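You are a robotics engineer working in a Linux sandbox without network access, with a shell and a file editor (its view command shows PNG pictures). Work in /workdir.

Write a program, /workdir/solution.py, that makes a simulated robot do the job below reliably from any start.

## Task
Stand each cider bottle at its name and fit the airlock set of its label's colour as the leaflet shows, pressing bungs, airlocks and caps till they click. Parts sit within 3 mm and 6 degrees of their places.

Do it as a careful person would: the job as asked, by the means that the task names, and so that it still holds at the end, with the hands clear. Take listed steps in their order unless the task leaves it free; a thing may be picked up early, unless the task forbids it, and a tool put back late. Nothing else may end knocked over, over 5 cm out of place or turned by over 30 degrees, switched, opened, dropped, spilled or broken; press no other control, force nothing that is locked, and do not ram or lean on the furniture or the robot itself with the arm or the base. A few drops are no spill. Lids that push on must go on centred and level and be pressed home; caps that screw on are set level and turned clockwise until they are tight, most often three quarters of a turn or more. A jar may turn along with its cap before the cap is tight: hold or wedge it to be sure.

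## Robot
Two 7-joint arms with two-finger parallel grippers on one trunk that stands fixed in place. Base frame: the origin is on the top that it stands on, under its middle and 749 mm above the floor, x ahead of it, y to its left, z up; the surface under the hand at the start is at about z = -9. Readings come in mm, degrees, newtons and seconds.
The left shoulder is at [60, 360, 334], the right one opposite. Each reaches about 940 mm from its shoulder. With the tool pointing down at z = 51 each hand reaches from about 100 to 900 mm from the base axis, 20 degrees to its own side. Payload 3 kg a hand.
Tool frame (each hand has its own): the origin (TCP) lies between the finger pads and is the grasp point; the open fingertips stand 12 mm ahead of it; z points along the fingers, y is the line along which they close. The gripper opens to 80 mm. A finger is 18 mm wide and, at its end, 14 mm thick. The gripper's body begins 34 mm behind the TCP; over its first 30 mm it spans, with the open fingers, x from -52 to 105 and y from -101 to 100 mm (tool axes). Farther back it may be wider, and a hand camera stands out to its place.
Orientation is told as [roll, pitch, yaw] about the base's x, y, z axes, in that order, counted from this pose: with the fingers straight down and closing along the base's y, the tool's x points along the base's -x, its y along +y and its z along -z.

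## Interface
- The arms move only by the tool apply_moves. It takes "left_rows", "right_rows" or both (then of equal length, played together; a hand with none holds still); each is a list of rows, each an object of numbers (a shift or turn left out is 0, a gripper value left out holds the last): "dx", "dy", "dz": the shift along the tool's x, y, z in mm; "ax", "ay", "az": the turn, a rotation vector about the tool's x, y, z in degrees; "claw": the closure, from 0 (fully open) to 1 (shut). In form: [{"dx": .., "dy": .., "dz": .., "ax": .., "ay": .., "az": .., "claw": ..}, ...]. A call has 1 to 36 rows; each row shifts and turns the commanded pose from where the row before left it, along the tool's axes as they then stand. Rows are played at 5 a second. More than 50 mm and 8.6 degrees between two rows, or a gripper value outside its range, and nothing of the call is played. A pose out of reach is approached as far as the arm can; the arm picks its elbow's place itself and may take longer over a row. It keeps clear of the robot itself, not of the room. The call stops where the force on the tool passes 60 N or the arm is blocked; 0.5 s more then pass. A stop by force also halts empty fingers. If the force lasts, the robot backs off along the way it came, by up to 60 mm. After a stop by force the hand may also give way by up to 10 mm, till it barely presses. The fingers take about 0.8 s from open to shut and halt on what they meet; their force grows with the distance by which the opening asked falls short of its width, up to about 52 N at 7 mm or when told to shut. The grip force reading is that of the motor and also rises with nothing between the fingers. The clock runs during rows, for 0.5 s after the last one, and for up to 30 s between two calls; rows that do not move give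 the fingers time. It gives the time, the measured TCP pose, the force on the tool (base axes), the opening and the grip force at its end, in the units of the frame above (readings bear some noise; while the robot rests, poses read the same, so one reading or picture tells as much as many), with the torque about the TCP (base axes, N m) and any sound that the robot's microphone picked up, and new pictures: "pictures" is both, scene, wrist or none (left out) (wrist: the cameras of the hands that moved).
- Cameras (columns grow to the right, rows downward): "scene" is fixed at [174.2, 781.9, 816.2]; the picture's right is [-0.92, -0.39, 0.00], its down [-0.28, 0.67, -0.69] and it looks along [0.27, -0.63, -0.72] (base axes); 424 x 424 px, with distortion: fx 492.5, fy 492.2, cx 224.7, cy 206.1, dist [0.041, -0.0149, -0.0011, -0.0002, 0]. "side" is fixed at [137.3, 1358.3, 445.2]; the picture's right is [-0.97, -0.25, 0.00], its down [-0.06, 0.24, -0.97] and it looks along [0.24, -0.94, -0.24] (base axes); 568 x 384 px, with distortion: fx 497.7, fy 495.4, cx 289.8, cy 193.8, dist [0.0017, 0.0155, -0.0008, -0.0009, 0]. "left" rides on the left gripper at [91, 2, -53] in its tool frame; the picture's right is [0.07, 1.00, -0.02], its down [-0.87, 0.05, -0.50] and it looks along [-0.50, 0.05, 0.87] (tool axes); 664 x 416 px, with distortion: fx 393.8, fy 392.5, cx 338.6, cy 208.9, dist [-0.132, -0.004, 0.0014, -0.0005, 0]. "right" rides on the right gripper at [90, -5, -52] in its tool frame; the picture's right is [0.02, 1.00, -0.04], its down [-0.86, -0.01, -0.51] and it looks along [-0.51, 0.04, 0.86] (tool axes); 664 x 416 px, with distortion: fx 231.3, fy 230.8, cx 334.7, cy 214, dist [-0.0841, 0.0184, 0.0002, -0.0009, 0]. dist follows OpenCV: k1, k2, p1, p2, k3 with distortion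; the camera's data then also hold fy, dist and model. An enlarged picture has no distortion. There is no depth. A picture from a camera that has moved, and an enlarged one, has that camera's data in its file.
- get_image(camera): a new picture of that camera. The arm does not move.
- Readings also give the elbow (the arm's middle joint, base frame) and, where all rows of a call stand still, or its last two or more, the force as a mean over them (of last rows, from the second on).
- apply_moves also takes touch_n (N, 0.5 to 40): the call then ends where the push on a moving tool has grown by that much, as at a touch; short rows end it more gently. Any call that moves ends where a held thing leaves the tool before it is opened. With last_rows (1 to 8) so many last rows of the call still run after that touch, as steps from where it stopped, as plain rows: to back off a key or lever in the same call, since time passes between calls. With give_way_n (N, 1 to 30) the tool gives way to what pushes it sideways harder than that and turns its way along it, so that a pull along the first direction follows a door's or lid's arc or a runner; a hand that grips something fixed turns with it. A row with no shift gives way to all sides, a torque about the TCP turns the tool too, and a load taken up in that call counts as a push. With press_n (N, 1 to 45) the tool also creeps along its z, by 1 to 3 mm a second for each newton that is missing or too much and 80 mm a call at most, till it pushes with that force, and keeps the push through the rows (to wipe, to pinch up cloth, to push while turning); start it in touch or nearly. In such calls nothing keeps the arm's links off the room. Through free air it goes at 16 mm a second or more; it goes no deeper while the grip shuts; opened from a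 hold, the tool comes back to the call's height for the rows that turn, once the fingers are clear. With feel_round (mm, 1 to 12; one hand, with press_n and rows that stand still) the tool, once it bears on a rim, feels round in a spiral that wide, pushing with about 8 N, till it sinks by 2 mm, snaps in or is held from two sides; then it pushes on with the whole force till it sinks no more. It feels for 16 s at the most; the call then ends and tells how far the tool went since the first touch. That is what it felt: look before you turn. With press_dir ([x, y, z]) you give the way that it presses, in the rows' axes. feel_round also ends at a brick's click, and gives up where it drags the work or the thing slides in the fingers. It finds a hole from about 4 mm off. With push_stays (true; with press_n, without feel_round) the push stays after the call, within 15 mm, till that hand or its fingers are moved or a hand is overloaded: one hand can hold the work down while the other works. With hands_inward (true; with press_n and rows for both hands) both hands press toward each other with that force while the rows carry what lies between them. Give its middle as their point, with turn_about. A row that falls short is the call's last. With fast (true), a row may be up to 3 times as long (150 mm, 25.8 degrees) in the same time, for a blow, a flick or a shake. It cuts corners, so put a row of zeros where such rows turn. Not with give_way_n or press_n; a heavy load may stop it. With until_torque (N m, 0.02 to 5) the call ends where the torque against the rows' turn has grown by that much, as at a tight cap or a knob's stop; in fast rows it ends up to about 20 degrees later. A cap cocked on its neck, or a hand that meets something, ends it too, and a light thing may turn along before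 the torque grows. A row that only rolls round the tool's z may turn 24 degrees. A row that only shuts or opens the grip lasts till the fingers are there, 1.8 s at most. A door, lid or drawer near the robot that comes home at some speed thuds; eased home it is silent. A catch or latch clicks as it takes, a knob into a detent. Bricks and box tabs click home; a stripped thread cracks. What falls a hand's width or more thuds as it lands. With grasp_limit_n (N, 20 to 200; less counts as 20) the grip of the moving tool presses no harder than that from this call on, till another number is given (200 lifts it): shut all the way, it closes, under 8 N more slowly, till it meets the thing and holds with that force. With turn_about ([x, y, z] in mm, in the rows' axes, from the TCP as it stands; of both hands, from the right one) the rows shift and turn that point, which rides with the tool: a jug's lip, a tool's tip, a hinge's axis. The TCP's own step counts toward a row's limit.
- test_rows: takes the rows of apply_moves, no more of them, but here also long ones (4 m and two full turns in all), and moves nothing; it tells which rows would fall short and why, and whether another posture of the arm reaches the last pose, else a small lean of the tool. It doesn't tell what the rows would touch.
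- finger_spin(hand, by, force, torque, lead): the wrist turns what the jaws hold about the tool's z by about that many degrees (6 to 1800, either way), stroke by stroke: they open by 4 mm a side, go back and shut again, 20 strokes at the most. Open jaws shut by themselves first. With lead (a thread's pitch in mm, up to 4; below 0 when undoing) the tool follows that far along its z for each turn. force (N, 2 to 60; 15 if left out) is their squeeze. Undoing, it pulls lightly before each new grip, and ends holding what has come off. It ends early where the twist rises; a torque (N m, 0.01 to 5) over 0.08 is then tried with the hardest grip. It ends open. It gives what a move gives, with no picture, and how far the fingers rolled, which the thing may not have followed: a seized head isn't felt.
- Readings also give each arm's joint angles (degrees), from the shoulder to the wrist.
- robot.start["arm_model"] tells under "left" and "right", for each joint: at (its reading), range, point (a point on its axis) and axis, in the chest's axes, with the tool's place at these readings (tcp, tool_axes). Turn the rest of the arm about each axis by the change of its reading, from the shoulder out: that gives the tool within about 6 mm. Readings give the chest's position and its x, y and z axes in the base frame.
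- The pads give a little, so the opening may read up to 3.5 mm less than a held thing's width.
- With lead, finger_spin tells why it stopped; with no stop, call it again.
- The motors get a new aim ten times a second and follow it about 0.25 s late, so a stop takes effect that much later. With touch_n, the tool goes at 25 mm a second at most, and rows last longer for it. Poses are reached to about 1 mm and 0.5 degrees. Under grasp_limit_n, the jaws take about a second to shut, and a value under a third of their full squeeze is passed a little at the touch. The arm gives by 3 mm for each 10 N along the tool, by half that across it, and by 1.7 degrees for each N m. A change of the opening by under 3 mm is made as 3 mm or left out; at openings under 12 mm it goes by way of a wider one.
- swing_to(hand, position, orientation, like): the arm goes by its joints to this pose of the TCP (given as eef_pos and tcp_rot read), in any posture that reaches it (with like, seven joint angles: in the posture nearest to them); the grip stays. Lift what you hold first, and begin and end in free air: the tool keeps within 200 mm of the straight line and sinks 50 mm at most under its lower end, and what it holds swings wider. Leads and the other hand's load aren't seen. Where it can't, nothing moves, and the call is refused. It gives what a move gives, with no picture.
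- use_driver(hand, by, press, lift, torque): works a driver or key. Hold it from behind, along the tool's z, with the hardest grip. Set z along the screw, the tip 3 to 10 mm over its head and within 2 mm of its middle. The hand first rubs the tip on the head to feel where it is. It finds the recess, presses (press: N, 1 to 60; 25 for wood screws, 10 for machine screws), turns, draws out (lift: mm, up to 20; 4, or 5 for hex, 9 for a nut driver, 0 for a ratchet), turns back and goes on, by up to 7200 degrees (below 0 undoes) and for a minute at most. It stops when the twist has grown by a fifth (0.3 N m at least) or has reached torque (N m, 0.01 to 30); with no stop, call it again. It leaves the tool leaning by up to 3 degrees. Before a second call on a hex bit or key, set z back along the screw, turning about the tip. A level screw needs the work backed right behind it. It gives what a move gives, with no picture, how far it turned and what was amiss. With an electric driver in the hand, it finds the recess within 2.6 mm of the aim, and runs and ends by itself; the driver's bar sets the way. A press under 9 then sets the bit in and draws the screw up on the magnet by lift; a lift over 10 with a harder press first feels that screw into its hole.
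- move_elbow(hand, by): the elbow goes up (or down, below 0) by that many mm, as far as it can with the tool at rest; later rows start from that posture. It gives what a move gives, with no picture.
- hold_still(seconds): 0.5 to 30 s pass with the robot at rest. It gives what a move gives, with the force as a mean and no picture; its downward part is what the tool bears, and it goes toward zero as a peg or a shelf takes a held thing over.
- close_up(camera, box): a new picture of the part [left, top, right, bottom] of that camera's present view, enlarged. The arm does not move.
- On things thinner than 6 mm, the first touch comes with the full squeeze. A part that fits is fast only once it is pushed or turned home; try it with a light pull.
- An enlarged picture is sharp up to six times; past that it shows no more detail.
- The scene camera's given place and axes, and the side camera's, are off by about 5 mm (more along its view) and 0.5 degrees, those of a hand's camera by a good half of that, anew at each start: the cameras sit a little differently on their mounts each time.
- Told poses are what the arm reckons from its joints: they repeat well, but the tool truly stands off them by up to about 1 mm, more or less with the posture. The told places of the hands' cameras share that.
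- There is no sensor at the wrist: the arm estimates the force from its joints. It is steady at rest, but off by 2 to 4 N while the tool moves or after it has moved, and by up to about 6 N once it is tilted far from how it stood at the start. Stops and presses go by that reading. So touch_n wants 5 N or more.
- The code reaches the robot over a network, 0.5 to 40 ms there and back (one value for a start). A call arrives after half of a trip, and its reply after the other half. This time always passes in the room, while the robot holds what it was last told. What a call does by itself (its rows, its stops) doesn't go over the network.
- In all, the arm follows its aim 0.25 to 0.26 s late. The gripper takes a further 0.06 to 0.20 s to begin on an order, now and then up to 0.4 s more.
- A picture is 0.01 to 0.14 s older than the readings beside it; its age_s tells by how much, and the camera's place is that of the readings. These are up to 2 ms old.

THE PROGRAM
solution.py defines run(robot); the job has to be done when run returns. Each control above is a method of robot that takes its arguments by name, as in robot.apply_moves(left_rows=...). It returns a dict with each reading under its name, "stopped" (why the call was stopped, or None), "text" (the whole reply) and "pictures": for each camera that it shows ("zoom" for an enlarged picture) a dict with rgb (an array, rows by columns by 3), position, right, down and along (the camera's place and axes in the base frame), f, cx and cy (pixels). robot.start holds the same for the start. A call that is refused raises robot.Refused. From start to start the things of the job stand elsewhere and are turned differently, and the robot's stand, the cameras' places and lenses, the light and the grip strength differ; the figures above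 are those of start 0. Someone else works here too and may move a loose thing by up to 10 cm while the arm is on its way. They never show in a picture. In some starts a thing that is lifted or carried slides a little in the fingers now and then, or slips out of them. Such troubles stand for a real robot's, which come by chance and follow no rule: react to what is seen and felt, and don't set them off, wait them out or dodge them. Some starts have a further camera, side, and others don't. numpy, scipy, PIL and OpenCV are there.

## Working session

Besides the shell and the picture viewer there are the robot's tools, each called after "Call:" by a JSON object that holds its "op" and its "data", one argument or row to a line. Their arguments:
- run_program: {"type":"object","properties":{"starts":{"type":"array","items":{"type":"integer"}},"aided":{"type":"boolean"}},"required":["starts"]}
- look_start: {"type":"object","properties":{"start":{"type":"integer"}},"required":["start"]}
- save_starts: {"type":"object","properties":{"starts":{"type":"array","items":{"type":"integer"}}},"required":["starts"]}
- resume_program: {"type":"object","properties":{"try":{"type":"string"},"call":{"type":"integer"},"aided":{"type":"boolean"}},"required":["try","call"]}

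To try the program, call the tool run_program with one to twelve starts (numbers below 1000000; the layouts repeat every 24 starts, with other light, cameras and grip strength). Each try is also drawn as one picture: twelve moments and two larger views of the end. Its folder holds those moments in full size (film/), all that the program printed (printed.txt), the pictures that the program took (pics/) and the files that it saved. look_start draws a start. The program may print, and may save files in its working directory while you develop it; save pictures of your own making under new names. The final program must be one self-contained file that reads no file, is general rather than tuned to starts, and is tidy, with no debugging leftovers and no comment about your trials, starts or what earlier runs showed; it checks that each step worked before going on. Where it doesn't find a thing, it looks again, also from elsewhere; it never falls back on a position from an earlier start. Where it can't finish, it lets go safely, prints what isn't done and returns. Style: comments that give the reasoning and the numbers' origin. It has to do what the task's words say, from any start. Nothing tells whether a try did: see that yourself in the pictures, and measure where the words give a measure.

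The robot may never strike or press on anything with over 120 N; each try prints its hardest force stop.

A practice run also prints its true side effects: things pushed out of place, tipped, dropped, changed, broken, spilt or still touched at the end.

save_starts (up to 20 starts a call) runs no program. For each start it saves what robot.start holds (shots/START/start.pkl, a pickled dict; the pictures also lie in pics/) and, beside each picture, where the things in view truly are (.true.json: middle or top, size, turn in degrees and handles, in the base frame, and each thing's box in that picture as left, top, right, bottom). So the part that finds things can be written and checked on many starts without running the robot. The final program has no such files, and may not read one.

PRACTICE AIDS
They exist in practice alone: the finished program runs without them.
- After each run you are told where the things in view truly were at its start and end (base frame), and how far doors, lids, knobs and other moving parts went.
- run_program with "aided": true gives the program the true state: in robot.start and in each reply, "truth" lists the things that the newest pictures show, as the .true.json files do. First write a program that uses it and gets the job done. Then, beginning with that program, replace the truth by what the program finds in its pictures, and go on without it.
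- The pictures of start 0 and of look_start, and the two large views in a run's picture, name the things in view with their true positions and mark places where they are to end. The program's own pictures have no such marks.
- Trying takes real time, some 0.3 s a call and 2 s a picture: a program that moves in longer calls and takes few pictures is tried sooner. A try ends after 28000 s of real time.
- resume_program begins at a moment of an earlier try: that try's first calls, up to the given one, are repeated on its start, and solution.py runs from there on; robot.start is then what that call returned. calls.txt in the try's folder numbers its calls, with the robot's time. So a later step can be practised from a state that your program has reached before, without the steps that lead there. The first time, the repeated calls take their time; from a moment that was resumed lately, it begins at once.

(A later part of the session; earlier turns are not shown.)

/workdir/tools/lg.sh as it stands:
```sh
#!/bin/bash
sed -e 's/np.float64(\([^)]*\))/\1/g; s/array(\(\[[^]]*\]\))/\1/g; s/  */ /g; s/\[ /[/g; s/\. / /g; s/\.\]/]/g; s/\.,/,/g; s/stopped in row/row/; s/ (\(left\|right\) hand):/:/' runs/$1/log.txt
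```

Call:
{"op": "run_program", "data": {
  "starts": [0,1,12,23,6,3,8,10,11,13,14,15],
  "aided": true
}}

```text
start 0: the program ran to its end; ended at 1066 s after 767 calls; force stops 0; side effects: none; picture: runs/023_start0/film.png
truly, at the start (base frame, mm): bottle caddy middle [336.0, 257.0, 7.0], turned -106.0 degrees; apple cider bottle middle [408.0, 469.0, 65.0], turned 79.0 degrees; airlock bell middle [467.0, 183.0, 8.0], turned 66.0 degrees; pear cider bottle middle [507.0, 369.0, 65.0], turned 163.0 degrees; airlock bell middle [315.0, -4.0, 8.0], turned 6.0 degrees; cherry cider bottle middle [513.0, 473.0, 65.0], turned 155.0 degrees; airlock bell middle [462.0, -268.0, 8.0], turned 161.0 degrees; green bung middle [341.0, 48.0, 4.0], turned 72.0 degrees; green airlock middle [336.0, -245.0, 7.0], turned -36.0 degrees; green airlock cap middle [160.0, -167.0, -3.0], turned 158.0 degrees; yellow bung middle [161.0, 100.0, 4.0], turned 27.0 degrees; yellow airlock middle [479.0, -20.0, 7.0], turned -22.0 degrees; yellow airlock cap middle [261.0, 60.0, -3.0], turned 117.0 degrees; red bung middle [394.0, 45.0, 4.0], turned -124.0 degrees; red airlock middle [494.0, -166.0, 7.0], turned 88.0 degrees; red airlock cap middle [334.0, -314.0, -3.0], turned -109.0 degrees
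truly, at the end (base frame, mm): bottle caddy middle [284.0, 312.0, 7.0], turned -106.0 degrees; apple cider bottle middle [310.0, 408.0, 73.0], turned 49.0 degrees; airlock bell middle [309.0, 410.0, 189.0], turned 120.0 degrees; pear cider bottle middle [284.0, 314.0, 73.0], turned -97.0 degrees; airlock bell middle [284.0, 313.0, 189.0], turned -43.0 degrees; cherry cider bottle middle [257.0, 218.0, 73.0], turned 75.0 degrees; airlock bell middle [256.0, 219.0, 189.0], turned -168.0 degrees; green bung middle [310.0, 408.0, 147.0], turned 12.0 degrees; green airlock middle [310.0, 408.0, 180.0], turned 31.0 degrees; green airlock cap middle [310.0, 408.0, 218.0], turned 178.0 degrees; yellow bung middle [284.0, 314.0, 147.0], turned 48.0 degrees; yellow airlock middle [284.0, 314.0, 180.0], turned -43.0 degrees; yellow airlock cap middle [284.0, 314.0, 218.0], turned 76.0 degrees; red bung middle [257.0, 218.0, 147.0], turned -147.0 degrees; red airlock middle [257.0, 218.0, 180.0], turned -45.0 degrees; red airlock cap middle [257.0, 218.0, 218.0], turned -129.0 degrees

start 1: the program ran to its end; ended at 912 s after 619 calls; force stops 0; side effects: none; picture: runs/023_start1/film.png
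truly, at the start (base frame, mm): bottle caddy middle [232.0, 139.0, 15.0], turned -96.0 degrees; apple cider bottle middle [328.0, 431.0, 73.0], turned -54.0 degrees; airlock bell middle [495.0, 67.0, 16.0], turned 104.0 degrees; pear cider bottle middle [526.0, 333.0, 73.0], turned -71.0 degrees; airlock bell middle [178.0, -122.0, 16.0], turned -101.0 degrees; cherry cider bottle middle [254.0, 475.0, 73.0], turned 75.0 degrees; airlock bell middle [219.0, -225.0, 16.0], turned -117.0 degrees; green bung middle [347.0, -98.0, 12.0], turned -111.0 degrees; green airlock middle [473.0, -321.0, 15.0], turned -158.0 degrees; green airlock cap middle [342.0, -220.0, 5.0], turned -68.0 degrees; yellow bung middle [340.0, 93.0, 12.0], turned 158.0 degrees; yellow airlock middle [483.0, -132.0, 15.0], turned 70.0 degrees; yellow airlock cap middle [286.0, -367.0, 5.0], turned -120.0 degrees; red bung middle [454.0, 16.0, 12.0], turned -130.0 degrees; red airlock middle [519.0, -238.0, 15.0], turned -45.0 degrees; red airlock cap middle [138.0, -215.0, 5.0], turned -146.0 degrees
truly, at the end (base frame, mm): bottle caddy middle [232.0, 139.0, 15.0], turned -96.0 degrees; apple cider bottle middle [241.0, 238.0, 80.0], turned 18.0 degrees; airlock bell middle [243.0, 236.0, 195.0], turned -166.0 degrees; pear cider bottle middle [232.0, 140.0, 80.0], turned 69.0 degrees; airlock bell middle [233.0, 139.0, 195.0], turned -122.0 degrees; cherry cider bottle middle [223.0, 41.0, 80.0], turned -12.0 degrees; airlock bell middle [223.0, 41.0, 195.0], turned 143.0 degrees; green bung middle [241.0, 238.0, 153.0], turned -161.0 degrees; green airlock middle [241.0, 238.0, 186.0], turned 13.0 degrees; green airlock cap middle [241.0, 238.0, 224.0], turned 80.0 degrees; yellow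 bung middle [232.0, 140.0, 153.0], turned 91.0 degrees; yellow airlock middle [232.0, 140.0, 186.0], turned 42.0 degrees; yellow airlock cap middle [232.0, 140.0, 224.0], turned 110.0 degrees; red bung middle [223.0, 41.0, 153.0], turned 0.0 degrees; red airlock middle [223.0, 41.0, 186.0], turned 33.0 degrees; red airlock cap middle [223.0, 41.0, 224.0], turned 136.0 degrees

start 12: the program ran to its end; ended at 974 s after 706 calls; force stops 0; side effects: none; picture: runs/023_start12/film.png
truly, at the start (base frame, mm): bottle caddy middle [212.0, -101.0, 12.0], turned -3.0 degrees; apple cider bottle middle [183.0, 233.0, 68.0], turned 38.0 degrees; airlock bell middle [280.0, -249.0, 13.0], turned -35.0 degrees; pear cider bottle middle [448.0, 11.0, 68.0], turned 107.0 degrees; airlock bell middle [424.0, -73.0, 13.0], turned 146.0 degrees; cherry cider bottle middle [193.0, 81.0, 68.0], turned 32.0 degrees; airlock bell middle [352.0, -289.0, 13.0], turned -26.0 degrees; green bung middle [48.0, -498.0, 9.0], turned -51.0 degrees; green airlock middle [371.0, -614.0, 13.0], turned -61.0 degrees; green airlock cap middle [361.0, -396.0, 3.0], turned -83.0 degrees; yellow bung middle [215.0, -402.0, 9.0], turned 130.0 degrees; yellow airlock middle [492.0, -398.0, 44.0], turned 1.0 degrees; yellow airlock cap middle [284.0, -626.0, 3.0], turned 103.0 degrees; red bung middle [363.0, -489.0, 9.0], turned 27.0 degrees; red airlock middle [463.0, -467.0, 13.0], turned 21.0 degrees; red airlock cap middle [60.0, -606.0, 3.0], turned -129.0 degrees
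truly, at the end (base frame, mm): bottle caddy middle [212.0, -101.0, 12.0], turned -3.0 degrees; apple cider bottle middle [118.0, -98.0, 76.0], turned 148.0 degrees; airlock bell middle [117.0, -97.0, 186.0], turned -74.0 degrees; pear cider bottle middle [213.0, -102.0, 76.0], turned -144.0 degrees; airlock bell middle [307.0, -104.0, 186.0], turned 126.0 degrees; cherry cider bottle middle [307.0, -105.0, 76.0], turned 22.0 degrees; airlock bell middle [215.0, -104.0, 186.0], turned 75.0 degrees; green bung middle [118.0, -98.0, 146.0], turned 36.0 degrees; green airlock middle [118.0, -98.0, 177.0], turned -154.0 degrees; green airlock cap middle [118.0, -98.0, 214.0], turned 107.0 degrees; yellow bung middle [213.0, -102.0, 146.0], turned 68.0 degrees; yellow airlock middle [213.0, -102.0, 177.0], turned 46.0 degrees; yellow airlock cap middle [213.0, -102.0, 214.0], turned -177.0 degrees; red bung middle [307.0, -105.0, 146.0], turned 107.0 degrees; red airlock middle [307.0, -105.0, 177.0], turned -25.0 degrees; red airlock cap middle [307.0, -105.0, 214.0], turned 1.0 degrees

start 23: the program ran to its end; ended at 824 s after 593 calls; force stops 0; side effects: none; picture: runs/023_start23/film.png
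truly, at the start (base frame, mm): bottle caddy middle [319.0, 135.0, 6.0], turned -99.0 degrees; apple cider bottle middle [317.0, 506.0, 64.0], turned 123.0 degrees; airlock bell middle [335.0, -131.0, 7.0], turned 119.0 degrees; pear cider bottle middle [338.0, 345.0, 64.0], turned -83.0 degrees; airlock bell middle [503.0, 87.0, 7.0], turned -103.0 degrees; cherry cider bottle middle [171.0, 273.0, 64.0], turned 73.0 degrees; airlock bell middle [142.0, 40.0, 7.0], turned 14.0 degrees; green bung middle [103.0, -208.0, 3.0], turned -118.0 degrees; green airlock middle [278.0, -403.0, 7.0], turned 32.0 degrees; green airlock cap middle [328.0, -215.0, -4.0], turned -113.0 degrees; yellow bung middle [499.0, 251.0, 3.0], turned 30.0 degrees; yellow airlock middle [481.0, 26.0, 7.0], turned -51.0 degrees; yellow airlock cap middle [243.0, -315.0, -4.0], turned -109.0 degrees; red bung middle [488.0, -97.0, 3.0], turned -160.0 degrees; red airlock middle [241.0, -118.0, 7.0], turned -83.0 degrees; red airlock cap middle [169.0, -240.0, -4.0], turned -107.0 degrees
truly, at the end (base frame, mm): bottle caddy middle [320.0, 135.0, 6.0], turned -99.0 degrees; apple cider bottle middle [334.0, 233.0, 72.0], turned 83.0 degrees; airlock bell middle [322.0, 135.0, 186.0], turned -83.0 degrees; pear cider bottle middle [322.0, 136.0, 72.0], turned -123.0 degrees; airlock bell middle [332.0, 232.0, 186.0], turned 49.0 degrees; cherry cider bottle middle [306.0, 39.0, 72.0], turned 92.0 degrees; airlock bell middle [305.0, 40.0, 186.0], turned -15.0 degrees; green bung middle [334.0, 233.0, 144.0], turned -169.0 degrees; green airlock middle [334.0, 233.0, 176.0], turned -10.0 degrees; green airlock cap middle [334.0, 233.0, 215.0], turned 27.0 degrees; yellow bung middle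 [322.0, 136.0, 144.0], turned 151.0 degrees; yellow airlock middle [322.0, 136.0, 176.0], turned 42.0 degrees; yellow airlock cap middle [322.0, 136.0, 215.0], turned -179.0 degrees; red bung middle [306.0, 39.0, 144.0], turned -87.0 degrees; red airlock middle [306.0, 39.0, 176.0], turned -22.0 degrees; red airlock cap middle [306.0, 39.0, 215.0], turned -168.0 degrees

start 6: the program ran to its end; ended at 938 s after 675 calls; force stops 0; side effects: none; picture: runs/023_start6/film.png
truly, at the start (base frame, mm): bottle caddy middle [184.0, 136.0, 15.0], turned 96.0 degrees; apple cider bottle middle [209.0, 395.0, 70.0], turned 66.0 degrees; airlock bell middle [437.0, -75.0, 16.0], turned 71.0 degrees; pear cider bottle middle [456.0, 431.0, 70.0], turned 0.0 degrees; airlock bell middle [408.0, -22.0, 16.0], turned 124.0 degrees; cherry cider bottle middle [489.0, 512.0, 70.0], turned -133.0 degrees; airlock bell middle [341.0, -369.0, 16.0], turned 112.0 degrees; green bung middle [282.0, -101.0, 12.0], turned 145.0 degrees; green airlock middle [363.0, -305.0, 47.0], turned 16.0 degrees; green airlock cap middle [88.0, -138.0, 5.0], turned 106.0 degrees; yellow bung middle [152.0, -191.0, 12.0], turned -81.0 degrees; yellow airlock middle [555.0, -91.0, 15.0], turned 22.0 degrees; yellow airlock cap middle [198.0, -275.0, 5.0], turned 68.0 degrees; red bung middle [330.0, 63.0, 12.0], turned 51.0 degrees; red airlock middle [487.0, -210.0, 15.0], turned 80.0 degrees; red airlock cap middle [355.0, -85.0, 5.0], turned 164.0 degrees
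truly, at the end (base frame, mm): bottle caddy middle [185.0, 137.0, 15.0], turned 96.0 degrees; apple cider bottle middle [195.0, 45.0, 78.0], turned 76.0 degrees; airlock bell middle [196.0, 46.0, 187.0], turned 73.0 degrees; pear cider bottle middle [185.0, 137.0, 78.0], turned -80.0 degrees; airlock bell middle [184.0, 137.0, 187.0], turned 144.0 degrees; cherry cider bottle middle [174.0, 230.0, 78.0], turned 146.0 degrees; airlock bell middle [174.0, 229.0, 187.0], turned -39.0 degrees; green bung middle [195.0, 45.0, 147.0], turned 61.0 degrees; green airlock middle [195.0, 45.0, 178.0], turned -65.0 degrees; green airlock cap middle [195.0, 45.0, 215.0], turned 67.0 degrees; yellow bung middle [185.0, 137.0, 147.0], turned -148.0 degrees; yellow airlock middle [185.0, 137.0, 178.0], turned 20.0 degrees; yellow airlock cap middle [185.0, 137.0, 215.0], turned -2.0 degrees; red bung middle [174.0, 230.0, 147.0], turned 32.0 degrees; red airlock middle [174.0, 230.0, 178.0], turned -40.0 degrees; red airlock cap middle [174.0, 230.0, 215.0], turned 84.0 degrees

start 3: the program ran to its end; ended at 869 s after 611 calls; force stops 0; side effects: none; picture: runs/023_start3/film.png
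truly, at the start (base frame, mm): bottle caddy middle [283.0, 86.0, 12.0], turned -92.0 degrees; apple cider bottle middle [295.0, 514.0, 68.0], turned 154.0 degrees; airlock bell middle [191.0, 38.0, 13.0], turned 86.0 degrees; pear cider bottle middle [511.0, 376.0, 68.0], turned -167.0 degrees; airlock bell middle [406.0, -3.0, 13.0], turned -31.0 degrees; cherry cider bottle middle [311.0, 351.0, 68.0], turned 9.0 degrees; airlock bell middle [91.0, -111.0, 13.0], turned 15.0 degrees; green bung middle [118.0, -44.0, 9.0], turned 107.0 degrees; green airlock middle [500.0, -258.0, 12.0], turned -68.0 degrees; green airlock cap middle [197.0, -229.0, 2.0], turned 121.0 degrees; yellow bung middle [409.0, 132.0, 9.0], turned 131.0 degrees; yellow airlock middle [500.0, -68.0, 12.0], turned -120.0 degrees; yellow airlock cap middle [304.0, -332.0, 2.0], turned -140.0 degrees; red bung middle [252.0, -170.0, 9.0], turned -160.0 degrees; red airlock middle [368.0, -117.0, 12.0], turned 66.0 degrees; red airlock cap middle [286.0, -241.0, 2.0], turned -115.0 degrees
truly, at the end (base frame, mm): bottle caddy middle [283.0, 86.0, 12.0], turned -92.0 degrees; apple cider bottle middle [286.0, 182.0, 75.0], turned 84.0 degrees; airlock bell middle [281.0, -8.0, 186.0], turned -64.0 degrees; pear cider bottle middle [282.0, 86.0, 75.0], turned 153.0 degrees; airlock bell middle [282.0, 84.0, 186.0], turned -93.0 degrees; cherry cider bottle middle [282.0, -9.0, 75.0], turned 99.0 degrees; airlock bell middle [285.0, 182.0, 186.0], turned 35.0 degrees; green bung middle [286.0, 182.0, 146.0], turned 119.0 degrees; green airlock middle [286.0, 182.0, 177.0], turned 10.0 degrees; green airlock cap middle [286.0, 182.0, 214.0], turned 51.0 degrees; yellow bung middle [282.0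, 86.0, 146.0], turned -32.0 degrees; yellow airlock middle [282.0, 86.0, 177.0], turned 165.0 degrees; yellow airlock cap middle [282.0, 86.0, 214.0], turned 60.0 degrees; red bung middle [282.0, -9.0, 146.0], turned 108.0 degrees; red airlock middle [282.0, -9.0, 177.0], turned -41.0 degrees; red airlock cap middle [282.0, -9.0, 214.0], turned -174.0 degrees

start 8: the program ran to its end; ended at 749 s after 536 calls; force stops 0; side effects: none; picture: runs/023_start8/film.png
truly, at the start (base frame, mm): bottle caddy middle [322.0, 197.0, 10.0], turned -92.0 degrees; apple cider bottle middle [283.0, 591.0, 66.0], turned -29.0 degrees; airlock bell middle [164.0, -63.0, 11.0], turned 95.0 degrees; pear cider bottle middle [288.0, 394.0, 66.0], turned -142.0 degrees; airlock bell middle [456.0, 152.0, 11.0], turned -113.0 degrees; cherry cider bottle middle [411.0, 422.0, 66.0], turned -159.0 degrees; airlock bell middle [105.0, 90.0, 11.0], turned 56.0 degrees; green bung middle [219.0, -96.0, 7.0], turned 18.0 degrees; green airlock middle [585.0, -106.0, 10.0], turned -156.0 degrees; green airlock cap middle [262.0, -260.0, 0.0], turned 46.0 degrees; yellow bung middle [188.0, 105.0, 7.0], turned 67.0 degrees; yellow airlock middle [384.0, -34.0, 10.0], turned 82.0 degrees; yellow airlock cap middle [323.0, -153.0, 0.0], turned 126.0 degrees; red bung middle [334.0, -47.0, 7.0], turned -80.0 degrees; red airlock middle [554.0, -6.0, 10.0], turned 125.0 degrees; red airlock cap middle [143.0, -201.0, 0.0], turned -1.0 degrees
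truly, at the end (base frame, mm): bottle caddy middle [322.0, 197.0, 10.0], turned -92.0 degrees; apple cider bottle middle [325.0, 294.0, 74.0], turned -100.0 degrees; airlock bell middle [323.0, 293.0, 186.0], turned -93.0 degrees; pear cider bottle middle [320.0, 197.0, 74.0], turned -102.0 degrees; airlock bell middle [322.0, 197.0, 186.0], turned -143.0 degrees; cherry cider bottle middle [317.0, 101.0, 74.0], turned 141.0 degrees; airlock bell middle [317.0, 102.0, 186.0], turned 57.0 degrees; green bung middle [325.0, 294.0, 145.0], turned 7.0 degrees; green airlock middle [325.0, 294.0, 177.0], turned 28.0 degrees; green airlock cap middle [325.0, 294.0, 214.0], turned -73.0 degrees; yellow bung middle [320.0, 197.0, 145.0], turned -142.0 degrees; yellow airlock middle [320.0, 197.0, 177.0], turned 10.0 degrees; yellow airlock cap middle [320.0, 197.0, 214.0], turned 166.0 degrees; red bung middle [317.0, 101.0, 145.0], turned 180.0 degrees; red airlock middle [317.0, 101.0, 177.0], turned -10.0 degrees; red airlock cap middle [317.0, 101.0, 214.0], turned -91.0 degrees

start 10: the program ran to its end; ended at 1392 s after 1032 calls; force stops 1, the hardest at 236 N; side effects: none; picture: runs/023_start10/film.png
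truly, at the start (base frame, mm): bottle caddy middle [283.0, 214.0, 10.0], turned -88.0 degrees; apple cider bottle middle [440.0, 336.0, 67.0], turned 16.0 degrees; airlock bell middle [130.0, -89.0, 11.0], turned -17.0 degrees; pear cider bottle middle [308.0, 418.0, 67.0], turned -6.0 degrees; airlock bell middle [422.0, 225.0, 11.0], turned 83.0 degrees; cherry cider bottle middle [311.0, 599.0, 67.0], turned -38.0 degrees; airlock bell middle [467.0, 140.0, 11.0], turned 165.0 degrees; green bung middle [377.0, 331.0, 7.0], turned -48.0 degrees; green airlock middle [561.0, -226.0, 10.0], turned -56.0 degrees; green airlock cap middle [119.0, -221.0, 0.0], turned 84.0 degrees; yellow bung middle [118.0, 50.0, 7.0], turned -167.0 degrees; yellow airlock middle [458.0, -47.0, 43.0], turned -50.0 degrees; yellow airlock cap middle [232.0, -87.0, 0.0], turned -81.0 degrees; red bung middle [307.0, 20.0, 7.0], turned 63.0 degrees; red airlock middle [494.0, -101.0, 43.0], turned -168.0 degrees; red airlock cap middle [396.0, -186.0, 0.0], turned 22.0 degrees
truly, at the end (base frame, mm): bottle caddy middle [284.0, 214.0, 10.0], turned -88.0 degrees; apple cider bottle middle [281.0, 313.0, 75.0], turned 87.0 degrees; airlock bell middle [283.0, 220.0, 190.0], turned -36.0 degrees; pear cider bottle middle [283.0, 217.0, 75.0], turned 67.0 degrees; airlock bell middle [279.0, 312.0, 189.0], turned 122.0 degrees; cherry cider bottle middle [287.0, 138.0, 79.0], turned -134.0 degrees; airlock bell middle [442.0, 82.0, 11.0], turned 165.0 degrees; green bung middle [281.0, 313.0, 147.0], turned -110.0 degrees; green airlock middle [281.0, 313.0, 179.0], turned 99.0 degrees; green airlock cap middle [281.0, 313.0, 217.0], turned 4.0 degrees; yellow bung middle [283.0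, 219.0, 148.0], turned 160.0 degrees; yellow airlock middle [283.0, 220.0, 180.0], turned -40.0 degrees; yellow airlock cap middle [283.0, 221.0, 218.0], turned -121.0 degrees; red bung middle [287.0, 165.0, 147.0], turned -27.0 degrees; red airlock middle [287.0, 176.0, 177.0], turned -70.0 degrees; red airlock cap middle [396.0, -186.0, 0.0], turned 22.0 degrees

start 11: the program ran to its end; ended at 782 s after 546 calls; force stops 0; side effects: none; picture: runs/023_start11/film.png
truly, at the start (base frame, mm): bottle caddy middle [165.0, 91.0, 13.0], turned -100.0 degrees; apple cider bottle middle [413.0, 298.0, 69.0], turned -174.0 degrees; airlock bell middle [320.0, -57.0, 14.0], turned 168.0 degrees; pear cider bottle middle [301.0, 342.0, 69.0], turned 96.0 degrees; airlock bell middle [302.0, 136.0, 14.0], turned -46.0 degrees; cherry cider bottle middle [381.0, 478.0, 69.0], turned -50.0 degrees; airlock bell middle [361.0, -43.0, 14.0], turned 74.0 degrees; green bung middle [357.0, 250.0, 11.0], turned 76.0 degrees; green airlock middle [516.0, -356.0, 14.0], turned 11.0 degrees; green airlock cap middle [346.0, -185.0, 4.0], turned 43.0 degrees; yellow bung middle [149.0, -99.0, 11.0], turned -87.0 degrees; yellow airlock middle [518.0, -73.0, 14.0], turned -177.0 degrees; yellow airlock cap middle [156.0, -204.0, 4.0], turned 6.0 degrees; red bung middle [238.0, -214.0, 11.0], turned -110.0 degrees; red airlock middle [565.0, -164.0, 14.0], turned -57.0 degrees; red airlock cap middle [242.0, -410.0, 4.0], turned 100.0 degrees
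truly, at the end (base frame, mm): bottle caddy middle [165.0, 91.0, 13.0], turned -100.0 degrees; apple cider bottle middle [181.0, 184.0, 76.0], turned -145.0 degrees; airlock bell middle [145.0, 0.0, 186.0], turned 4.0 degrees; pear cider bottle middle [163.0, 91.0, 76.0], turned 147.0 degrees; airlock bell middle [182.0, 183.0, 186.0], turned -146.0 degrees; cherry cider bottle middle [147.0, -1.0, 76.0], turned -151.0 degrees; airlock bell middle [163.0, 90.0, 186.0], turned -145.0 degrees; green bung middle [181.0, 184.0, 146.0], turned 95.0 degrees; green airlock middle [181.0, 184.0, 177.0], turned -20.0 degrees; green airlock cap middle [181.0, 184.0, 213.0], turned -18.0 degrees; yellow bung middle [163.0, 91.0, 146.0], turned -97.0 degrees; yellow airlock middle [163.0, 91.0, 177.0], turned 10.0 degrees; yellow airlock cap middle [163.0, 91.0, 213.0], turned -84.0 degrees; red bung middle [147.0, -1.0, 146.0], turned 9.0 degrees; red airlock middle [147.0, -1.0, 177.0], turned -31.0 degrees; red airlock cap middle [147.0, -1.0, 213.0], turned -120.0 degrees

start 13: the program ran to its end; ended at 1080 s after 780 calls; force stops 0; side effects: none; picture: runs/023_start13/film.png
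truly, at the start (base frame, mm): bottle caddy middle [206.0, 92.0, 14.0], turned -86.0 degrees; apple cider bottle middle [195.0, 409.0, 72.0], turned 77.0 degrees; airlock bell middle [349.0, 221.0, 15.0], turned -112.0 degrees; pear cider bottle middle [390.0, 336.0, 72.0], turned -109.0 degrees; airlock bell middle [352.0, -50.0, 15.0], turned -151.0 degrees; cherry cider bottle middle [282.0, 529.0, 72.0], turned -48.0 degrees; airlock bell middle [499.0, 155.0, 15.0], turned 179.0 degrees; green bung middle [375.0, 171.0, 11.0], turned 74.0 degrees; green airlock middle [472.0, -317.0, 14.0], turned -84.0 degrees; green airlock cap middle [189.0, -233.0, 4.0], turned 104.0 degrees; yellow bung middle [108.0, -71.0, 11.0], turned -172.0 degrees; yellow airlock middle [536.0, -15.0, 14.0], turned 110.0 degrees; yellow airlock cap middle [336.0, -253.0, 4.0], turned -15.0 degrees; red bung middle [195.0, -141.0, 11.0], turned 63.0 degrees; red airlock middle [442.0, -86.0, 47.0], turned 40.0 degrees; red airlock cap middle [367.0, -162.0, 4.0], turned -54.0 degrees
truly, at the end (base frame, mm): bottle caddy middle [222.0, 38.0, 14.0], turned -86.0 degrees; apple cider bottle middle [214.0, 135.0, 79.0], turned 107.0 degrees; airlock bell middle [229.0, -58.0, 194.0], turned -49.0 degrees; pear cider bottle middle [220.0, 38.0, 79.0], turned 41.0 degrees; airlock bell middle [218.0, 37.0, 194.0], turned 149.0 degrees; cherry cider bottle middle [228.0, -59.0, 79.0], turned -148.0 degrees; airlock bell middle [214.0, 137.0, 194.0], turned -162.0 degrees; green bung middle [214.0, 135.0, 152.0], turned 44.0 degrees; green airlock middle [214.0, 135.0, 184.0], turned 10.0 degrees; green airlock cap middle [214.0, 135.0, 222.0], turned 55.0 degrees; yellow bung middle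 [220.0, 38.0, 152.0], turned 127.0 degrees; yellow airlock middle [220.0, 38.0, 184.0], turned 0.0 degrees; yellow airlock cap middle [220.0, 38.0, 222.0], turned -85.0 degrees; red bung middle [228.0, -59.0, 152.0], turned 133.0 degrees; red airlock middle [228.0, -59.0, 184.0], turned -59.0 degrees; red airlock cap middle [228.0, -59.0, 222.0], turned 152.0 degrees

start 14: the program ran to its end; ended at 707 s after 531 calls; force stops 0; side effects: none; picture: runs/023_start14/film.png
truly, at the start (base frame, mm): bottle caddy middle [406.0, 122.0, 13.0], turned 86.0 degrees; apple cider bottle middle [195.0, 301.0, 71.0], turned -128.0 degrees; airlock bell middle [474.0, -14.0, 14.0], turned -7.0 degrees; pear cider bottle middle [511.0, 425.0, 71.0], turned -133.0 degrees; airlock bell middle [208.0, 59.0, 14.0], turned -60.0 degrees; cherry cider bottle middle [412.0, 374.0, 71.0], turned 103.0 degrees; airlock bell middle [536.0, 47.0, 14.0], turned -92.0 degrees; green bung middle [183.0, -57.0, 10.0], turned -81.0 degrees; green airlock middle [445.0, -327.0, 14.0], turned -128.0 degrees; green airlock cap middle [169.0, -158.0, 3.0], turned -101.0 degrees; yellow bung middle [317.0, -36.0, 10.0], turned 77.0 degrees; yellow airlock middle [499.0, -112.0, 14.0], turned 32.0 degrees; yellow airlock cap middle [268.0, -326.0, 3.0], turned -112.0 degrees; red bung middle [253.0, -159.0, 10.0], turned -62.0 degrees; red airlock middle [537.0, -203.0, 14.0], turned -17.0 degrees; red airlock cap middle [231.0, -77.0, 3.0], turned 96.0 degrees
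truly, at the end (base frame, mm): bottle caddy middle [406.0, 122.0, 13.0], turned 86.0 degrees; apple cider bottle middle [400.0, 24.0, 78.0], turned -128.0 degrees; airlock bell middle [400.0, 24.0, 193.0], turned -37.0 degrees; pear cider bottle middle [408.0, 122.0, 78.0], turned -163.0 degrees; airlock bell middle [413.0, 220.0, 193.0], turned -81.0 degrees; cherry cider bottle middle [412.0, 220.0, 78.0], turned 163.0 degrees; airlock bell middle [410.0, 121.0, 193.0], turned -105.0 degrees; green bung middle [400.0, 24.0, 151.0], turned 88.0 degrees; green airlock middle [400.0, 24.0, 183.0], turned -20.0 degrees; green airlock cap middle [400.0, 24.0, 221.0], turned -70.0 degrees; yellow bung middle [408.0, 122.0, 151.0], turned 125.0 degrees; yellow airlock middle [408.0, 122.0, 183.0], turned -23.0 degrees; yellow airlock cap middle [408.0, 122.0, 221.0], turned 158.0 degrees; red bung middle [412.0, 220.0, 151.0], turned -73.0 degrees; red airlock middle [412.0, 220.0, 183.0], turned 28.0 degrees; red airlock cap middle [412.0, 220.0, 221.0], turned 167.0 degrees

start 15: the program ran to its end; ended at 756 s after 552 calls; force stops 0; side effects: none; picture: runs/023_start15/film.png
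truly, at the start (base frame, mm): bottle caddy middle [220.0, 130.0, 14.0], turned 81.0 degrees; apple cider bottle middle [319.0, 376.0, 69.0], turned 158.0 degrees; airlock bell middle [330.0, -5.0, 15.0], turned 35.0 degrees; pear cider bottle middle [501.0, 283.0, 69.0], turned 75.0 degrees; airlock bell middle [391.0, -47.0, 15.0], turned -46.0 degrees; cherry cider bottle middle [396.0, 476.0, 69.0], turned 113.0 degrees; airlock bell middle [53.0, -90.0, 15.0], turned 92.0 degrees; green bung middle [304.0, 98.0, 11.0], turned -112.0 degrees; green airlock middle [324.0, -220.0, 15.0], turned -169.0 degrees; green airlock cap middle [155.0, -160.0, 5.0], turned -20.0 degrees; yellow bung middle [287.0, -96.0, 11.0], turned -83.0 degrees; yellow airlock middle [369.0, -124.0, 15.0], turned -120.0 degrees; yellow airlock cap middle [260.0, -268.0, 5.0], turned -64.0 degrees; red bung middle [484.0, 130.0, 11.0], turned 16.0 degrees; red airlock middle [481.0, -124.0, 14.0], turned -26.0 degrees; red airlock cap middle [275.0, -175.0, 5.0], turned -102.0 degrees
truly, at the end (base frame, mm): bottle caddy middle [220.0, 131.0, 14.0], turned 81.0 degrees; apple cider bottle middle [204.0, 38.0, 76.0], turned -112.0 degrees; airlock bell middle [220.0, 129.0, 185.0], turned 47.0 degrees; pear cider bottle middle [221.0, 131.0, 76.0], turned 95.0 degrees; airlock bell middle [204.0, 38.0, 185.0], turned 114.0 degrees; cherry cider bottle middle [236.0, 223.0, 76.0], turned 46.0 degrees; airlock bell middle [235.0, 223.0, 185.0], turned 103.0 degrees; green bung middle [204.0, 38.0, 145.0], turned -52.0 degrees; green airlock middle [204.0, 38.0, 176.0], turned -52.0 degrees; green airlock cap middle [204.0, 38.0, 212.0], turned -100.0 degrees; yellow bung middle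 [221.0, 131.0, 145.0], turned -126.0 degrees; yellow airlock middle [221.0, 131.0, 176.0], turned -40.0 degrees; yellow airlock cap middle [221.0, 131.0, 212.0], turned 144.0 degrees; red bung middle [236.0, 223.0, 145.0], turned 5.0 degrees; red airlock middle [236.0, 223.0, 176.0], turned 17.0 degrees; red airlock cap middle [236.0, 223.0, 212.0], turned -172.0 degrees
```

```bash
cd /workdir && W=1100 python3 tools/sm.py runs/023_*
```

```text
== start0 s0.988 cal0.56/14 rack0.93 min0.66 rack0.98 min0.67 DONE3 ref0 cpu100: !names on caddy cannot be read. | #59 meas y-bung 0 1.0 err[-2 -1 -1] pr[-2 -1 -2] t0 | #67 meas g-bung 0 1.0 err[-3 2 -1] pr[-2 0 -2] t0 | #75 meas r-bung 0 1.0 err[-3 1 -1] pr[-2 0 -2] t0 | y-airlock r7.8/90* | r-airlock l7.9/90* | #128 meas y-cap 0 1.0 err[-3 1 -1] pr[-1 -1 -1] t0 | #144 meas r-cap 0 1.0 err[-3 1 -1] pr[-2 0 -1] t0
== start1 s0.980 cal0.99/16 rack0.99 min0.51 DONE3 ref0 cpu70: y-airlock r8.3/0* | g-airlock r8.7/-90* | #88 load w-bell 5.1 0.56 err[2 -2 1] pr[-1 0 0] t-0 | #89 meas g-airlock 0 0.42 err[2 -2 -1] pr[-1 -1 0] t0 | !green airlock is not seen where it was. | #90 load w-bell 1.4 0.75 err[1 -2 1] pr[1 -3 0] t5 | 572 swing l 838.5 [156.5 -201.2 87.5] w 23.6 stopped (left hand): held thing left tool | !arm did not get where it was sent. | #120 search red cap 0 0.98 [141.1 -218.1 4.4] [0. 0. 1.] | #121 examine red cap 2 0.98 [141.2 -218.9 3.7] [0. -0. 1.]
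== start10 s0.973 cal0.99/15 rack0.97 min0.26 DONE2 ref4 cpu136: 132 apply l 143.2 [282.9 154.9 105.7] w 0.0 stopped in row 3 (left hand): arm was blocked (arm | #5 search yellow airlock 2 0.45 [458.1 -47.8 42.3] [0. 0. 1.] | #6 examine yellow airlock 3 0.86 [457.7 -47.2 43.5] [0. -0. 1.] | #7 search red airlock 0 0.54 [491.8 -102.2 42.3] [0. 0. 1.] | #8 examine red airlock 3 0.82 [493.7 -100.6 43.2] [-0. -0. 1.] | g-airlock r8.2/0* | !yellow airlock is not seen where it was. x2 | #87 meas y-airlock 0 0.44 err[2 -6 0] pr[0 -7 -1] t2 | #89 search caddy [-0.4 0.3 0.2] 0.74 | #90 meas y-airlock 0 0.56 err[-1 -5 -1] pr[0 -7 0] t2 | !yellow airlock is not seen where it was. x2 | #96 meas y-airlock 0 0.4 err[2 -3 -1] pr[-1 -5 -1] t2 | #98 search caddy [1. -1.1 -0.1] 0.52 | #99 meas y-airlock 0 0.42 err[-1 -3 -1] pr[0 -6 -1] t2 | #100 meas y-airlock 0 0.54 err[2 -2 -1] pr[0 -6 -1] t2 | !red airlock is not seen where it was. x2 | #122 search caddy [-0.3 0. 0.1] 0.49 | !red airlock is not at its seat. | #125 search red airlock 4 0.23 [238.7 385.9 9.6] [-1. 0.1 0. ] | #126 examine red airlock 3 0.22 [252.5 377.9 37.6] [0.2 0.9 -0.3] | 681 swing l 883.1 [758
== start11 s0.935 cal1.0/16 rack1.0 min0.67 DONE3 ref3 cpu69: g-airlock r9.0/90* | r-airlock r9.0/90* | #108 meas g-cap 0 1.0 err[-2 2 -2] pr[0 0 -3] t0 | !hand did not get down to red cap.
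== start12 s0.945 cal0.99/16 rack0.97 min0.29 DONE3 ref1 cpu68: #5 search yellow airlock 2 0.36 [492. -397.4 45. ] [0. 0. 1.] | #6 examine yellow airlock 3 0.73 [492.1 -398.5 44.3] [0. 0. 1.] | g-bung r10.9/-49* | #58 load y-airlock 2.2 0.67 err[0 -2 22] pr[0 0 27] t1 | #61 FELT [0.7 0.5 22.8] | !yellow airlock did not find its seat. | #62 load y-airlock 6.8 0.64 err[-2 -2 9] pr[-1 -2 22] t1 | #63 load y-airlock 4.4 0.76 err[1 0 -2] pr[-3 -2 8] t6 | 427 apply r 584.0 [381.8 -635.6 65.2] w 15.4 stopped in row 5 (right hand): held thing left th | !green airlock is not in fingers. | #72 search green airlock 0 0.97 [457.9 -621.5 12.4] [0.6 -0.8 0. ] | #73 examine green airlock 3 0.89 [458.1 -622.8 13. ] [0.6 -0.8 0. ] | r-airlock r10.3/0* | #87 load r-airlock 6.6 0.7 err[2 0 0] pr[14 4 1] t5
== start13 s0.980 cal0.46/16 rack0.72 min0.32 rack0.99 min0.35 DONE3 ref3 cpu107: #5 search red airlock 2 0.35 [437. -90.9 45.5] [0. 0. 1.] | #6 examine red airlock 3 0.41 [445.4 -84.5 51.4] [-0. 0. 1.] | #7 search red airlock 2 0.22 [458.9 -102.1 11.2] [0.8 -0.6 0. ] | #8 examine red airlock 3 0.35 [445.8 -82.6 41.3] [-0.4 0.3 0.8] | #9 search red airlock 10 0.65 [801.5 361.3 11.2] [0.7 0.7 0. ] | #10 examine red airlock 1 0.23 [774.4 345.4 2.4] [-0.3 -0.3 0.9] | !names on caddy cannot be read. | #27 search red airlock 0 0.52 [441.1 -86.2 47.1] [0. 0. 1.] | #28 examine red airlock 3 0.65 [442.4 -86.4 47.3] [0. -0. 1.]
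== start14 s0.973 cal0.99/16 rack1.0 min0.68 DONE3 ref0 cpu54: r-airlock l7.7/90*
== start15 s0.926 cal1.0/16 rack0.96 min0.71 DONE3 ref0 cpu61: g-airlock l8.0/90* | #101 load y-cap 2.3 1.0 err[-1 1 2] pr[0 0 4] t1
== start23 s0.976 cal0.99/16 rack1.0 min0.57 DONE3 ref0 cpu62: y-airlock r9.8/0* | !white bell is not where it was. | #75 search white bell 0 0.99 [376. -166. 6.5] [0. 0. 1.] | #76 examine white bell 3 0.99 [375.7 -163.8 7.1] [-0. 0. 1.]
== start3 s0.947 cal1.0/16 rack1.0 min0.59 DONE3 ref0 cpu78: !yellow airlock is not where it was. | #53 search yellow airlock 0 0.76 [565.4 -47.1 11.9] [0.8 0.5 0. ] | #54 examine yellow airlock 3 0.87 [565.1 -47.6 12.2] [0.9 0.5 -0. ] | y-airlock r8.0/90* | r-airlock l7.9/90* | !there is no clear way for arm. x2
== start6 s0.935 cal0.99/14 rack0.96 min0.36 DONE3 ref0 cpu73: #5 search green airlock 1 0.5 [364. -305.4 46.9] [0. 0. 1.] | #6 examine green airlock 3 0.7 [363.1 -304.7 46.8] [0. 0. 1.] | !green bung is not where it was. | #39 search green bung 0 0.97 [345. -13. 11.3] [-0.6 -0.7 0.4] | #40 examine green bung 3 0.76 [344.7 -13.5 11.3] [-0.6 -0.7 0.3] | #55 meas r-bung 0 1.0 err[-3 1 -1] pr[0 0 -1] t0 | 352 apply l 471.4 [362.2 -304. 114.2] w 15.0 stopped in row 5 (left hand): held thing left the | !green airlock is not in fingers. | #59 search green airlock 1 0.51 [363. -305.4 46.9] [0. 0. 1.] | #60 examine green airlock 3 0.77 [362.7 -304.5 46.6] [-0. -0. 1.] | y-airlock r9.5/90* | #132 meas r-cap 0 1.0 err[-2 1 -1] pr[0 0 -1] t0
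== start8 s0.955 cal0.99/16 rack0.99 min0.61 DONE3 ref0 cpu60: g-airlock l9.8/90*
```

```bash
cd /workdir && tools/lg.sh 023_start10 | sed -n '14,26p' | cut -c1-420; sed -n '122,138p' runs/023_start10/calls.txt | cut -c1-330
```

```text
 64 apply r 64.8 [288 -462.4 435.9] F [-0.3 -0.1 -2.9] w 0.0 
 71 apply r 69.7 [399.5 -402 500.6] F [0.1 -0.2 -1.7] w 0.0 
 77 apply r 75.3 [577.4 -442.2 435.9] F [0.1 0.1 -2.7] w 0.0 
 84 apply r 80.2 [577.9 -122.2 435.9] F [1.1 -0.6 -1.1] w 0.0 
#1 survey 
 REFUSED 129 swing_to it found no way there; nothing moved [242 199 77]
 REFUSED 130 swing_to it found no way there; nothing moved [242 199 77]
 REFUSED 130 swing_to it found no way there; nothing moved [306 130 120]
 131 apply l 142.1 [306 130.6 121.1] F [-1.4 2 -1 ] w 0.0 
 REFUSED 131 swing_to it found no way there; nothing moved [242 199 77]
 132 apply l 143.2 [282.9 154.9 105.7] F [-0.8 0.7 0.1] w 0.0 row 3: the arm was blocked (arm near the robot's body) 
#2 calibrated Block(size=[300, 100, 32], top=[283.8, 213.4, 24.7], yaw=91.74517377136945, scale=0.9731006525713161) [[-1.1 1.5 -0.3 0 -0.2 0.1]
 [3.2 0 -3 0.1 0.3 0.1]] 0.99 15 
122 131.0 s swing_to
123 132.0 s hold_still
124 132.0 s get_image
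125 133.6 s swing_to
126 134.6 s hold_still
127 134.6 s get_image
128 136.7 s swing_to
129 138.7 s swing_to
130 140.0 s swing_to
131 142.1 s apply_moves
132 143.2 s apply_moves
133 146.0 s swing_to
134 148.0 s swing_to
135 149.0 s hold_still
136 149.0 s get_image
137 150.8 s swing_to
138 151.8 s hold_still
```

```bash
cd /workdir && tools/lg.sh 023_start10 > /tmp/l.txt; grep -n -E "passed|blocked|thud|REFUSED" /tmp/l.txt | cut -c1-250; grep -n -B8 -A4 " 681 swing" /tmp/l.txt | cut -c1-200; cat runs/023_start10/printed.txt | tail -5
```

```text
19: REFUSED 129 swing_to it found no way there; nothing moved [242 199 77]
20: REFUSED 130 swing_to it found no way there; nothing moved [242 199 77]
21: REFUSED 130 swing_to it found no way there; nothing moved [306 130 120]
23: REFUSED 131 swing_to it found no way there; nothing moved [242 199 77]
24: 132 apply l 143.2 [282.9 154.9 105.7] F [-0.8 0.7 0.1] w 0.0 row 3: the arm was blocked (arm near the robot's body) 
373: 681 swing l 883.1 [758.2 475.4 421.6] F [0.5 0.5 0.1] w 33.3 stopped: the force on the tool passed its limit at 236 N (the readings are from after the stop) 
365- 613 apply r 789.2 [442.8 81.1 30 ] F [-0.2 -1.1 -0.3] w 33.3 
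366- 614 apply r 790.7 [441.4 80.9 80.1] F [1.8 -0.2 -1.4] w 33.3 
367-#122 search caddy [-0.3 0 0.1] 0.49 
368-#123 measure red airlock [-0.1 -1.1 -0.2] 0 0.2 | err [1.3 -62.8 2.3] prior [1.4 -61.7 2.5] tilt 22
369-#124 measure red airlock [-1 -0.6 0.1] 0 0.17 | err [0.4 -62.3 2.5] prior [1.4 -61.7 2.5] tilt 22
370-Setback with the white bell: the red airlock is not at its seat.
371-#125 search red airlock 4 0.23 [238.7 385.9 9.6] [-1 0.1 0 ] 
372-#126 examine red airlock 3 0.22 [252.5 377.9 37.6] [0.2 0.9 -0.3] 
373: 681 swing l 883.1 [758.2 475.4 421.6] F [0.5 0.5 0.1] w 33.3 stopped: the force on the tool passed its limit at 236 N (the readings are from after the stop) 
374-Setback with the red airlock: the red airlock is nowhere to be seen.
375-#127 search red airlock 4 0.23 [239.5 386.9 9.6] [-1 0.1 0 ] 
376-#128 examine red airlock 3 0.22 [258.1 384.5 53.4] [0.5 0.3 0.8] 
377-#129 search red airlock 7 0.24 [608 147.8 9.6] [0.4 0.9 0 ] 
```

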